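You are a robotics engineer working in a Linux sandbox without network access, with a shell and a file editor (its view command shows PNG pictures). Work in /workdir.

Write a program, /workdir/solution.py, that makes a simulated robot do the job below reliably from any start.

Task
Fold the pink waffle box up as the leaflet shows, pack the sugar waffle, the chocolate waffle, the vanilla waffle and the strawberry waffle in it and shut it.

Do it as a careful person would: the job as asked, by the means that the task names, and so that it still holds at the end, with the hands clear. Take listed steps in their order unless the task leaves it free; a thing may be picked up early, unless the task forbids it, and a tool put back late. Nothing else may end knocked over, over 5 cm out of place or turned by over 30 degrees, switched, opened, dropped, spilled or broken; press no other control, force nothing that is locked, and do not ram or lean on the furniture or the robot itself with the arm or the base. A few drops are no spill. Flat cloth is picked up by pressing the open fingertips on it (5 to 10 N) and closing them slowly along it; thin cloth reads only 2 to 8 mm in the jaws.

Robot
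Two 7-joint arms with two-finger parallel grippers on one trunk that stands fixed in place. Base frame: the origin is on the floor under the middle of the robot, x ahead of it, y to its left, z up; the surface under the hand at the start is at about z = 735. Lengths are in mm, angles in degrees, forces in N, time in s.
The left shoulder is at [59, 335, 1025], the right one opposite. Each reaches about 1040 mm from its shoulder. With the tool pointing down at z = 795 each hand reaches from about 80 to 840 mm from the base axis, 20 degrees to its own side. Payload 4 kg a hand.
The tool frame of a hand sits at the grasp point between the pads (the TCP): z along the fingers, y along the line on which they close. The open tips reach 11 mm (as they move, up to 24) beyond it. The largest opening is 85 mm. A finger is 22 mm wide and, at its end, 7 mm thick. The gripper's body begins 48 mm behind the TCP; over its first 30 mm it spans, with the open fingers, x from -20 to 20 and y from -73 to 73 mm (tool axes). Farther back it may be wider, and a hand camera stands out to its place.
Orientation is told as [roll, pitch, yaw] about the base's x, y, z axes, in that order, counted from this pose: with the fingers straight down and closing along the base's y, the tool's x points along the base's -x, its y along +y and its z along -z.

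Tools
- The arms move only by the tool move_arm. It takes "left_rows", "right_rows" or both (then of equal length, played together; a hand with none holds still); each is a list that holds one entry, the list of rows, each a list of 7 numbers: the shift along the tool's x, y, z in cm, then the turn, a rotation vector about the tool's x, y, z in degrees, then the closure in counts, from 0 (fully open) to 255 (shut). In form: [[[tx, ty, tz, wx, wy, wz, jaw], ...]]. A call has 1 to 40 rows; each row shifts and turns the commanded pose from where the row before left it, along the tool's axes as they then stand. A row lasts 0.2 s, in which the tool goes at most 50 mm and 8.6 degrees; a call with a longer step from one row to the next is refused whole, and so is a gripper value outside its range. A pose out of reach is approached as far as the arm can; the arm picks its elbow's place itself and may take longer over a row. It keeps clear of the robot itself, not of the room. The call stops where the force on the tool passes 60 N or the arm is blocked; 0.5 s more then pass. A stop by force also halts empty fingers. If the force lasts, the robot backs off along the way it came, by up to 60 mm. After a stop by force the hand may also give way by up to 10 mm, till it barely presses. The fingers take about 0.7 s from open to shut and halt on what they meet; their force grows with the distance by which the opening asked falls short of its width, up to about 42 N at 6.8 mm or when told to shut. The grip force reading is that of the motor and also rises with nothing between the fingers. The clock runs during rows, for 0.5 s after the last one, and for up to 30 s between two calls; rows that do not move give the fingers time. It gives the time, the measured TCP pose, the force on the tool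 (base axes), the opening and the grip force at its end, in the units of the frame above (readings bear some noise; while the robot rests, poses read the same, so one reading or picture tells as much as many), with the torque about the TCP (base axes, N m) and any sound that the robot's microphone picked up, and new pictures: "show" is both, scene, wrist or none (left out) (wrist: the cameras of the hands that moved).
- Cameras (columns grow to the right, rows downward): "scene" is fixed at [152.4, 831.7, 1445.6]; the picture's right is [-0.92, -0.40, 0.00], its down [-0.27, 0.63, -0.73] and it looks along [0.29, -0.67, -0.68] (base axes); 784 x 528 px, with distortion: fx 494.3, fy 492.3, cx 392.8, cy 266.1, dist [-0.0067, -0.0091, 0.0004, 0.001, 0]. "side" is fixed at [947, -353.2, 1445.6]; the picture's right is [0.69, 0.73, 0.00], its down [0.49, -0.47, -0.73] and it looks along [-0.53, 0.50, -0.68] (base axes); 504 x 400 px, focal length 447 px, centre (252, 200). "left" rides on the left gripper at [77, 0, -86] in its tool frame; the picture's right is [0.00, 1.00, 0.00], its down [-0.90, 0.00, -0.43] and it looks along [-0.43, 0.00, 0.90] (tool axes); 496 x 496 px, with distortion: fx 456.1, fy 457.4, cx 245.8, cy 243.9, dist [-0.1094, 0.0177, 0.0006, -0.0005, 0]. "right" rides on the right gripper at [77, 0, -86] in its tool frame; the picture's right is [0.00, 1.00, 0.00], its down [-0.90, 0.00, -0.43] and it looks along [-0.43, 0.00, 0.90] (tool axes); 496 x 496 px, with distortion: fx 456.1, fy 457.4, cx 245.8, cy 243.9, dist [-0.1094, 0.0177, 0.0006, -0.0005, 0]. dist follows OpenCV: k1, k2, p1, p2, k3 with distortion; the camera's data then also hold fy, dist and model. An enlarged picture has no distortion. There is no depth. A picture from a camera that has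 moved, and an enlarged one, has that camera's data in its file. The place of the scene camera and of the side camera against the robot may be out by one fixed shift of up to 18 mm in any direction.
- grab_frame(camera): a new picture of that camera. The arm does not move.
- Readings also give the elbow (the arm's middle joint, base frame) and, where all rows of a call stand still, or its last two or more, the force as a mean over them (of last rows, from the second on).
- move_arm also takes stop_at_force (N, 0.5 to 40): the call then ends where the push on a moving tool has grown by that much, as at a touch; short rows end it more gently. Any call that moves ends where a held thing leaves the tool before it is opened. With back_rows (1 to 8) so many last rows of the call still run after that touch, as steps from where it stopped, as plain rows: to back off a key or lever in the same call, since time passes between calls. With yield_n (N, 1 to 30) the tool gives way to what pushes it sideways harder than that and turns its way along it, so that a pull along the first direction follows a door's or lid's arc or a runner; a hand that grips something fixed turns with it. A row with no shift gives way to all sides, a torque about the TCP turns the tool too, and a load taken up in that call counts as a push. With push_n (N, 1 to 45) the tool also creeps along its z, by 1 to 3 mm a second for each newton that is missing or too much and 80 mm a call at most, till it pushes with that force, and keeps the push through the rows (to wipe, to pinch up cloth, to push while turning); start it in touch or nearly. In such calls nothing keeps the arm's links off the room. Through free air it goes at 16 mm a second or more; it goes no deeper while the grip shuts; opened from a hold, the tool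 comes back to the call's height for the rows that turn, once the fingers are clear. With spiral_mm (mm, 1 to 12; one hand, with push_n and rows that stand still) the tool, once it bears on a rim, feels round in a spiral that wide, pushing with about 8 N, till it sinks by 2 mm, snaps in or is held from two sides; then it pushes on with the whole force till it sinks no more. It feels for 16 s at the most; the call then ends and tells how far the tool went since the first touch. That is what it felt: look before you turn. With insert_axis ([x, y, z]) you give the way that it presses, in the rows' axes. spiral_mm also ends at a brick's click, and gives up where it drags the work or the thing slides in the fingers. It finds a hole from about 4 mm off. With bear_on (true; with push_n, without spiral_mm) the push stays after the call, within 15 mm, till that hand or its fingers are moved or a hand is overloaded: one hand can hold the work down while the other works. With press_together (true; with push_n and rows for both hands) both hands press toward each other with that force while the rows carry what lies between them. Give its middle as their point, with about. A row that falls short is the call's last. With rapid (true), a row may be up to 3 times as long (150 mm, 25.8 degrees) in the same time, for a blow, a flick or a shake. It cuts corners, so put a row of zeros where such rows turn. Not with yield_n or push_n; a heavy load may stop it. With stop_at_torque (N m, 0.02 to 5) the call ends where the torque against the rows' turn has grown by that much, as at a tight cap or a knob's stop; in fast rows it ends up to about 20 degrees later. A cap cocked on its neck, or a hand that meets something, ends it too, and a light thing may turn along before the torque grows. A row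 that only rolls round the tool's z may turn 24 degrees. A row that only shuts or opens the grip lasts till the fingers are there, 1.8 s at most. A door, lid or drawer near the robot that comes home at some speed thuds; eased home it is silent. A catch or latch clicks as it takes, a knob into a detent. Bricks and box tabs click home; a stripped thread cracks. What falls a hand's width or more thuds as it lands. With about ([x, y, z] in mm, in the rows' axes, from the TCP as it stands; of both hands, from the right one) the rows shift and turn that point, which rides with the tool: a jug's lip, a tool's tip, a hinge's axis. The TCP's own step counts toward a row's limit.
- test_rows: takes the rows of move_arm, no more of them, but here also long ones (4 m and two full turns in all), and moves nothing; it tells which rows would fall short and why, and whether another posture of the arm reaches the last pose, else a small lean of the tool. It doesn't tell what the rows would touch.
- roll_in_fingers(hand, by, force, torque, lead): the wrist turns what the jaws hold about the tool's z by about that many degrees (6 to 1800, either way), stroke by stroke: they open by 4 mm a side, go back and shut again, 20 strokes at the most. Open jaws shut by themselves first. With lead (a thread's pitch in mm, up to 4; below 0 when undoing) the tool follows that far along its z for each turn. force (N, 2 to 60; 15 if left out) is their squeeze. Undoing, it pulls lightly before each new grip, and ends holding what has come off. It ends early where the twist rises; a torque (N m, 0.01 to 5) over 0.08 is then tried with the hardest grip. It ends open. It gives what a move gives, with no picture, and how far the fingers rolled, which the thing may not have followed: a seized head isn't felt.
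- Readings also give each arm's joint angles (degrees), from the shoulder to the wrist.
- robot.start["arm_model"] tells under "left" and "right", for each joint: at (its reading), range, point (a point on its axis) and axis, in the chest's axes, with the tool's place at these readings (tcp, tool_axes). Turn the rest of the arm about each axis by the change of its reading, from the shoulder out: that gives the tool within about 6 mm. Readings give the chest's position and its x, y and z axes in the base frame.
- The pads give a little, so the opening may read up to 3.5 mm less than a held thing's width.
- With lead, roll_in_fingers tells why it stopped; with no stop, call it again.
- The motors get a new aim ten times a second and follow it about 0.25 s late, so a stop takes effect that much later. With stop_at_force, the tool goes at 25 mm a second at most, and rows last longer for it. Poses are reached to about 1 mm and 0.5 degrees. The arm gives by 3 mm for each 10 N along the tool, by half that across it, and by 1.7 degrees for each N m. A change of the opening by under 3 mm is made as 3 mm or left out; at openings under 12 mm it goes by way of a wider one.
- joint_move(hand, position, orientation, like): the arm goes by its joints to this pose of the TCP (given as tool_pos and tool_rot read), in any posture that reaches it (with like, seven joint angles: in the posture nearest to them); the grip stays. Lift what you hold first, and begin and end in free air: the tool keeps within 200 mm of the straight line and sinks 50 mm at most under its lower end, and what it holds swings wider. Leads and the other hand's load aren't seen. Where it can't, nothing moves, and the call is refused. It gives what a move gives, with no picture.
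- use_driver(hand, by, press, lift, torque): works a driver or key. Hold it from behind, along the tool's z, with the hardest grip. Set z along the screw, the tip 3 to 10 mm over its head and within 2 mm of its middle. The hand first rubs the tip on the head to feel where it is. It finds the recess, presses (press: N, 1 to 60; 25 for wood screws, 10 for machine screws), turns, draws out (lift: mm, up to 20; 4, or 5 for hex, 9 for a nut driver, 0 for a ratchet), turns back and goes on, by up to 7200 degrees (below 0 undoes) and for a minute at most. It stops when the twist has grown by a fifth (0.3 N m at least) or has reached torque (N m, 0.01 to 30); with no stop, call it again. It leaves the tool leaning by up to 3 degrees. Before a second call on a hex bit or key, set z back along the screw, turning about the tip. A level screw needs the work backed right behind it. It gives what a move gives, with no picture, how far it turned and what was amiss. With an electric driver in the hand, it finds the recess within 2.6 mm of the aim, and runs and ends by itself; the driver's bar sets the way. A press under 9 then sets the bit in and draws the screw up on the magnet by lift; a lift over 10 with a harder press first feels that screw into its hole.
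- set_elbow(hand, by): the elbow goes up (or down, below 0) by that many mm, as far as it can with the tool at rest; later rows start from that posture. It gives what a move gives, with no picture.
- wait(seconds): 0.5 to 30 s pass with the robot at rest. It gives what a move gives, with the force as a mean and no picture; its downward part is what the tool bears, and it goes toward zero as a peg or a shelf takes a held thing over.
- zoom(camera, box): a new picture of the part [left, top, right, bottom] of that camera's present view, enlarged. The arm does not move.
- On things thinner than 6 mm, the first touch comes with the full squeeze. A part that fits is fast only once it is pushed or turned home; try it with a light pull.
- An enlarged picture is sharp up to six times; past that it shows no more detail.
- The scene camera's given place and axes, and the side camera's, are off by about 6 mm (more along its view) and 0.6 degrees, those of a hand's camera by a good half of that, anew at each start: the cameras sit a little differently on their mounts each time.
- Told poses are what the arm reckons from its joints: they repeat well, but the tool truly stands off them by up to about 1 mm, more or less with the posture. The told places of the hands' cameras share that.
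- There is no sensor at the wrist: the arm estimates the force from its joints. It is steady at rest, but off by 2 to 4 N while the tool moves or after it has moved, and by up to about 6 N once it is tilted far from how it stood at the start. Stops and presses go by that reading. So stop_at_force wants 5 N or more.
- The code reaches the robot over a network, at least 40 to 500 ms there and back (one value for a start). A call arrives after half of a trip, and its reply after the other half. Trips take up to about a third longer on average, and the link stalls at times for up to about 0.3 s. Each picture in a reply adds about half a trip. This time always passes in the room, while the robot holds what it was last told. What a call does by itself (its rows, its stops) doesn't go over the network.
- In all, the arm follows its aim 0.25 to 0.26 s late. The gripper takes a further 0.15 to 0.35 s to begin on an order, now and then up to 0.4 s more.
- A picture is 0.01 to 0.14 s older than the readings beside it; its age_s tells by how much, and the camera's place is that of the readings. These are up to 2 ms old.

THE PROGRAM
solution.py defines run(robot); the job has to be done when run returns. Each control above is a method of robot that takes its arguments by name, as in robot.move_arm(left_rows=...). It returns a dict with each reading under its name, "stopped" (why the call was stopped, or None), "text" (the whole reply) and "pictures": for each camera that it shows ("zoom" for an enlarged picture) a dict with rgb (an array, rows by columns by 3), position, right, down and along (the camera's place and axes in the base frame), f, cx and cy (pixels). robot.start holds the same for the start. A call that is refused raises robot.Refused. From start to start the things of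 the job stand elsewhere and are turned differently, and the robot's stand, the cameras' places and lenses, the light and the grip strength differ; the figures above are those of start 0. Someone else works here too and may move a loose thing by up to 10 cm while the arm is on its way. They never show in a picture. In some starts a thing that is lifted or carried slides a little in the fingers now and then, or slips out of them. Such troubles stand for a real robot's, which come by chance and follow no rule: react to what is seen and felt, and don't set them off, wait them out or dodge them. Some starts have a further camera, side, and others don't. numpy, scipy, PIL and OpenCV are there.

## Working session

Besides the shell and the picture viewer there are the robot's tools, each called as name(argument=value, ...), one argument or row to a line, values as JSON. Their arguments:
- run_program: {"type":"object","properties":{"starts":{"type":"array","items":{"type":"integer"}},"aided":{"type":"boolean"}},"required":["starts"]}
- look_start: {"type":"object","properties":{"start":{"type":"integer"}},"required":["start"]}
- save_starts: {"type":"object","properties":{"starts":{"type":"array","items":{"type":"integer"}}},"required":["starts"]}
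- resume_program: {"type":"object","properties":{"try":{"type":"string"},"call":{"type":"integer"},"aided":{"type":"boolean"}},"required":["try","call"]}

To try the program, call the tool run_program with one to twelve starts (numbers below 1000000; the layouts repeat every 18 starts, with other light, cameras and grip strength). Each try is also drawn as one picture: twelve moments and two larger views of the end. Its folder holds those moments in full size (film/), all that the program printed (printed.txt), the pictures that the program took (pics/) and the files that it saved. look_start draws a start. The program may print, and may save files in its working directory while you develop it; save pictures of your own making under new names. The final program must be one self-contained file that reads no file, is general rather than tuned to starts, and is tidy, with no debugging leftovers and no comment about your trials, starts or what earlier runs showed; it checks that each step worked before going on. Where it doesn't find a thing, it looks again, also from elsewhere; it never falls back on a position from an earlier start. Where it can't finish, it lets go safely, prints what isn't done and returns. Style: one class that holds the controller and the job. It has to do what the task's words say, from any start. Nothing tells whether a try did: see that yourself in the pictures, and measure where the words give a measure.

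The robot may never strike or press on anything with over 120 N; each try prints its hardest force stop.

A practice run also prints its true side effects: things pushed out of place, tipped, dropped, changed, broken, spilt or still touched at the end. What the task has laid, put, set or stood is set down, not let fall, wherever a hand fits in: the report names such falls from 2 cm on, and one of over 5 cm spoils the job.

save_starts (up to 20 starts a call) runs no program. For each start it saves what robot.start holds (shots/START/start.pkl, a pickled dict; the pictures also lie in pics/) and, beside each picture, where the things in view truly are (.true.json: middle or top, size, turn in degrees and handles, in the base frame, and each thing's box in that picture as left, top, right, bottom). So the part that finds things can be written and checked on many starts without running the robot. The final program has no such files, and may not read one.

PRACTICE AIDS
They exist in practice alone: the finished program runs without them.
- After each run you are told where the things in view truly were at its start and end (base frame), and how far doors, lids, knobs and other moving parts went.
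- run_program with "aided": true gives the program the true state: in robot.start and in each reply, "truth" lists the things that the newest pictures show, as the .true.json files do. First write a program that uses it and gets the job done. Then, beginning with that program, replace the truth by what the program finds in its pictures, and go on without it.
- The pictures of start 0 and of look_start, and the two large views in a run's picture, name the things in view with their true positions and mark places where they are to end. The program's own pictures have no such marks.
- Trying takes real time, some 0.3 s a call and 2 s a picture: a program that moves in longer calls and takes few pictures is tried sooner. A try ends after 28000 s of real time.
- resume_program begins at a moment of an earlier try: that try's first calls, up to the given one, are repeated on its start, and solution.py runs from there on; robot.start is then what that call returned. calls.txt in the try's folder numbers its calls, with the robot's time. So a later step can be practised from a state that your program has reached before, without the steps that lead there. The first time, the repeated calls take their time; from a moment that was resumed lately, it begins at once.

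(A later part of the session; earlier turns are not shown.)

View /workdir/view/a.png

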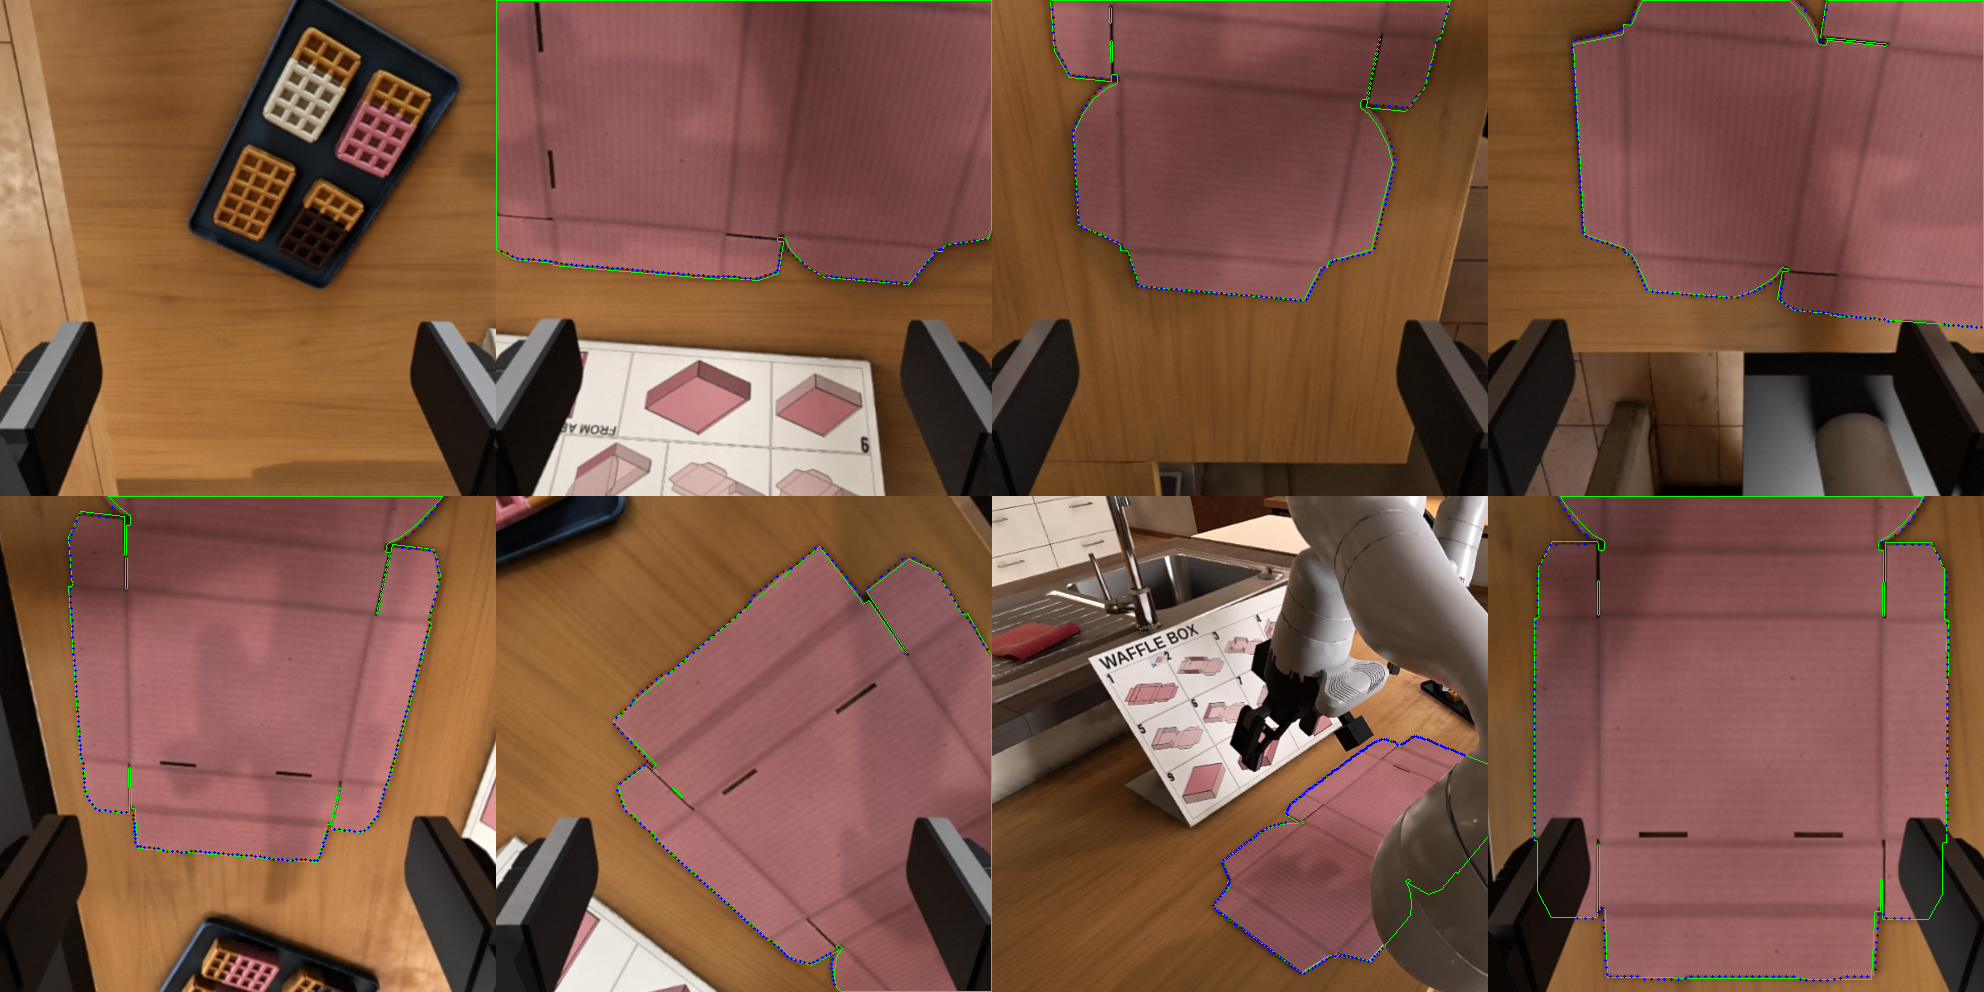

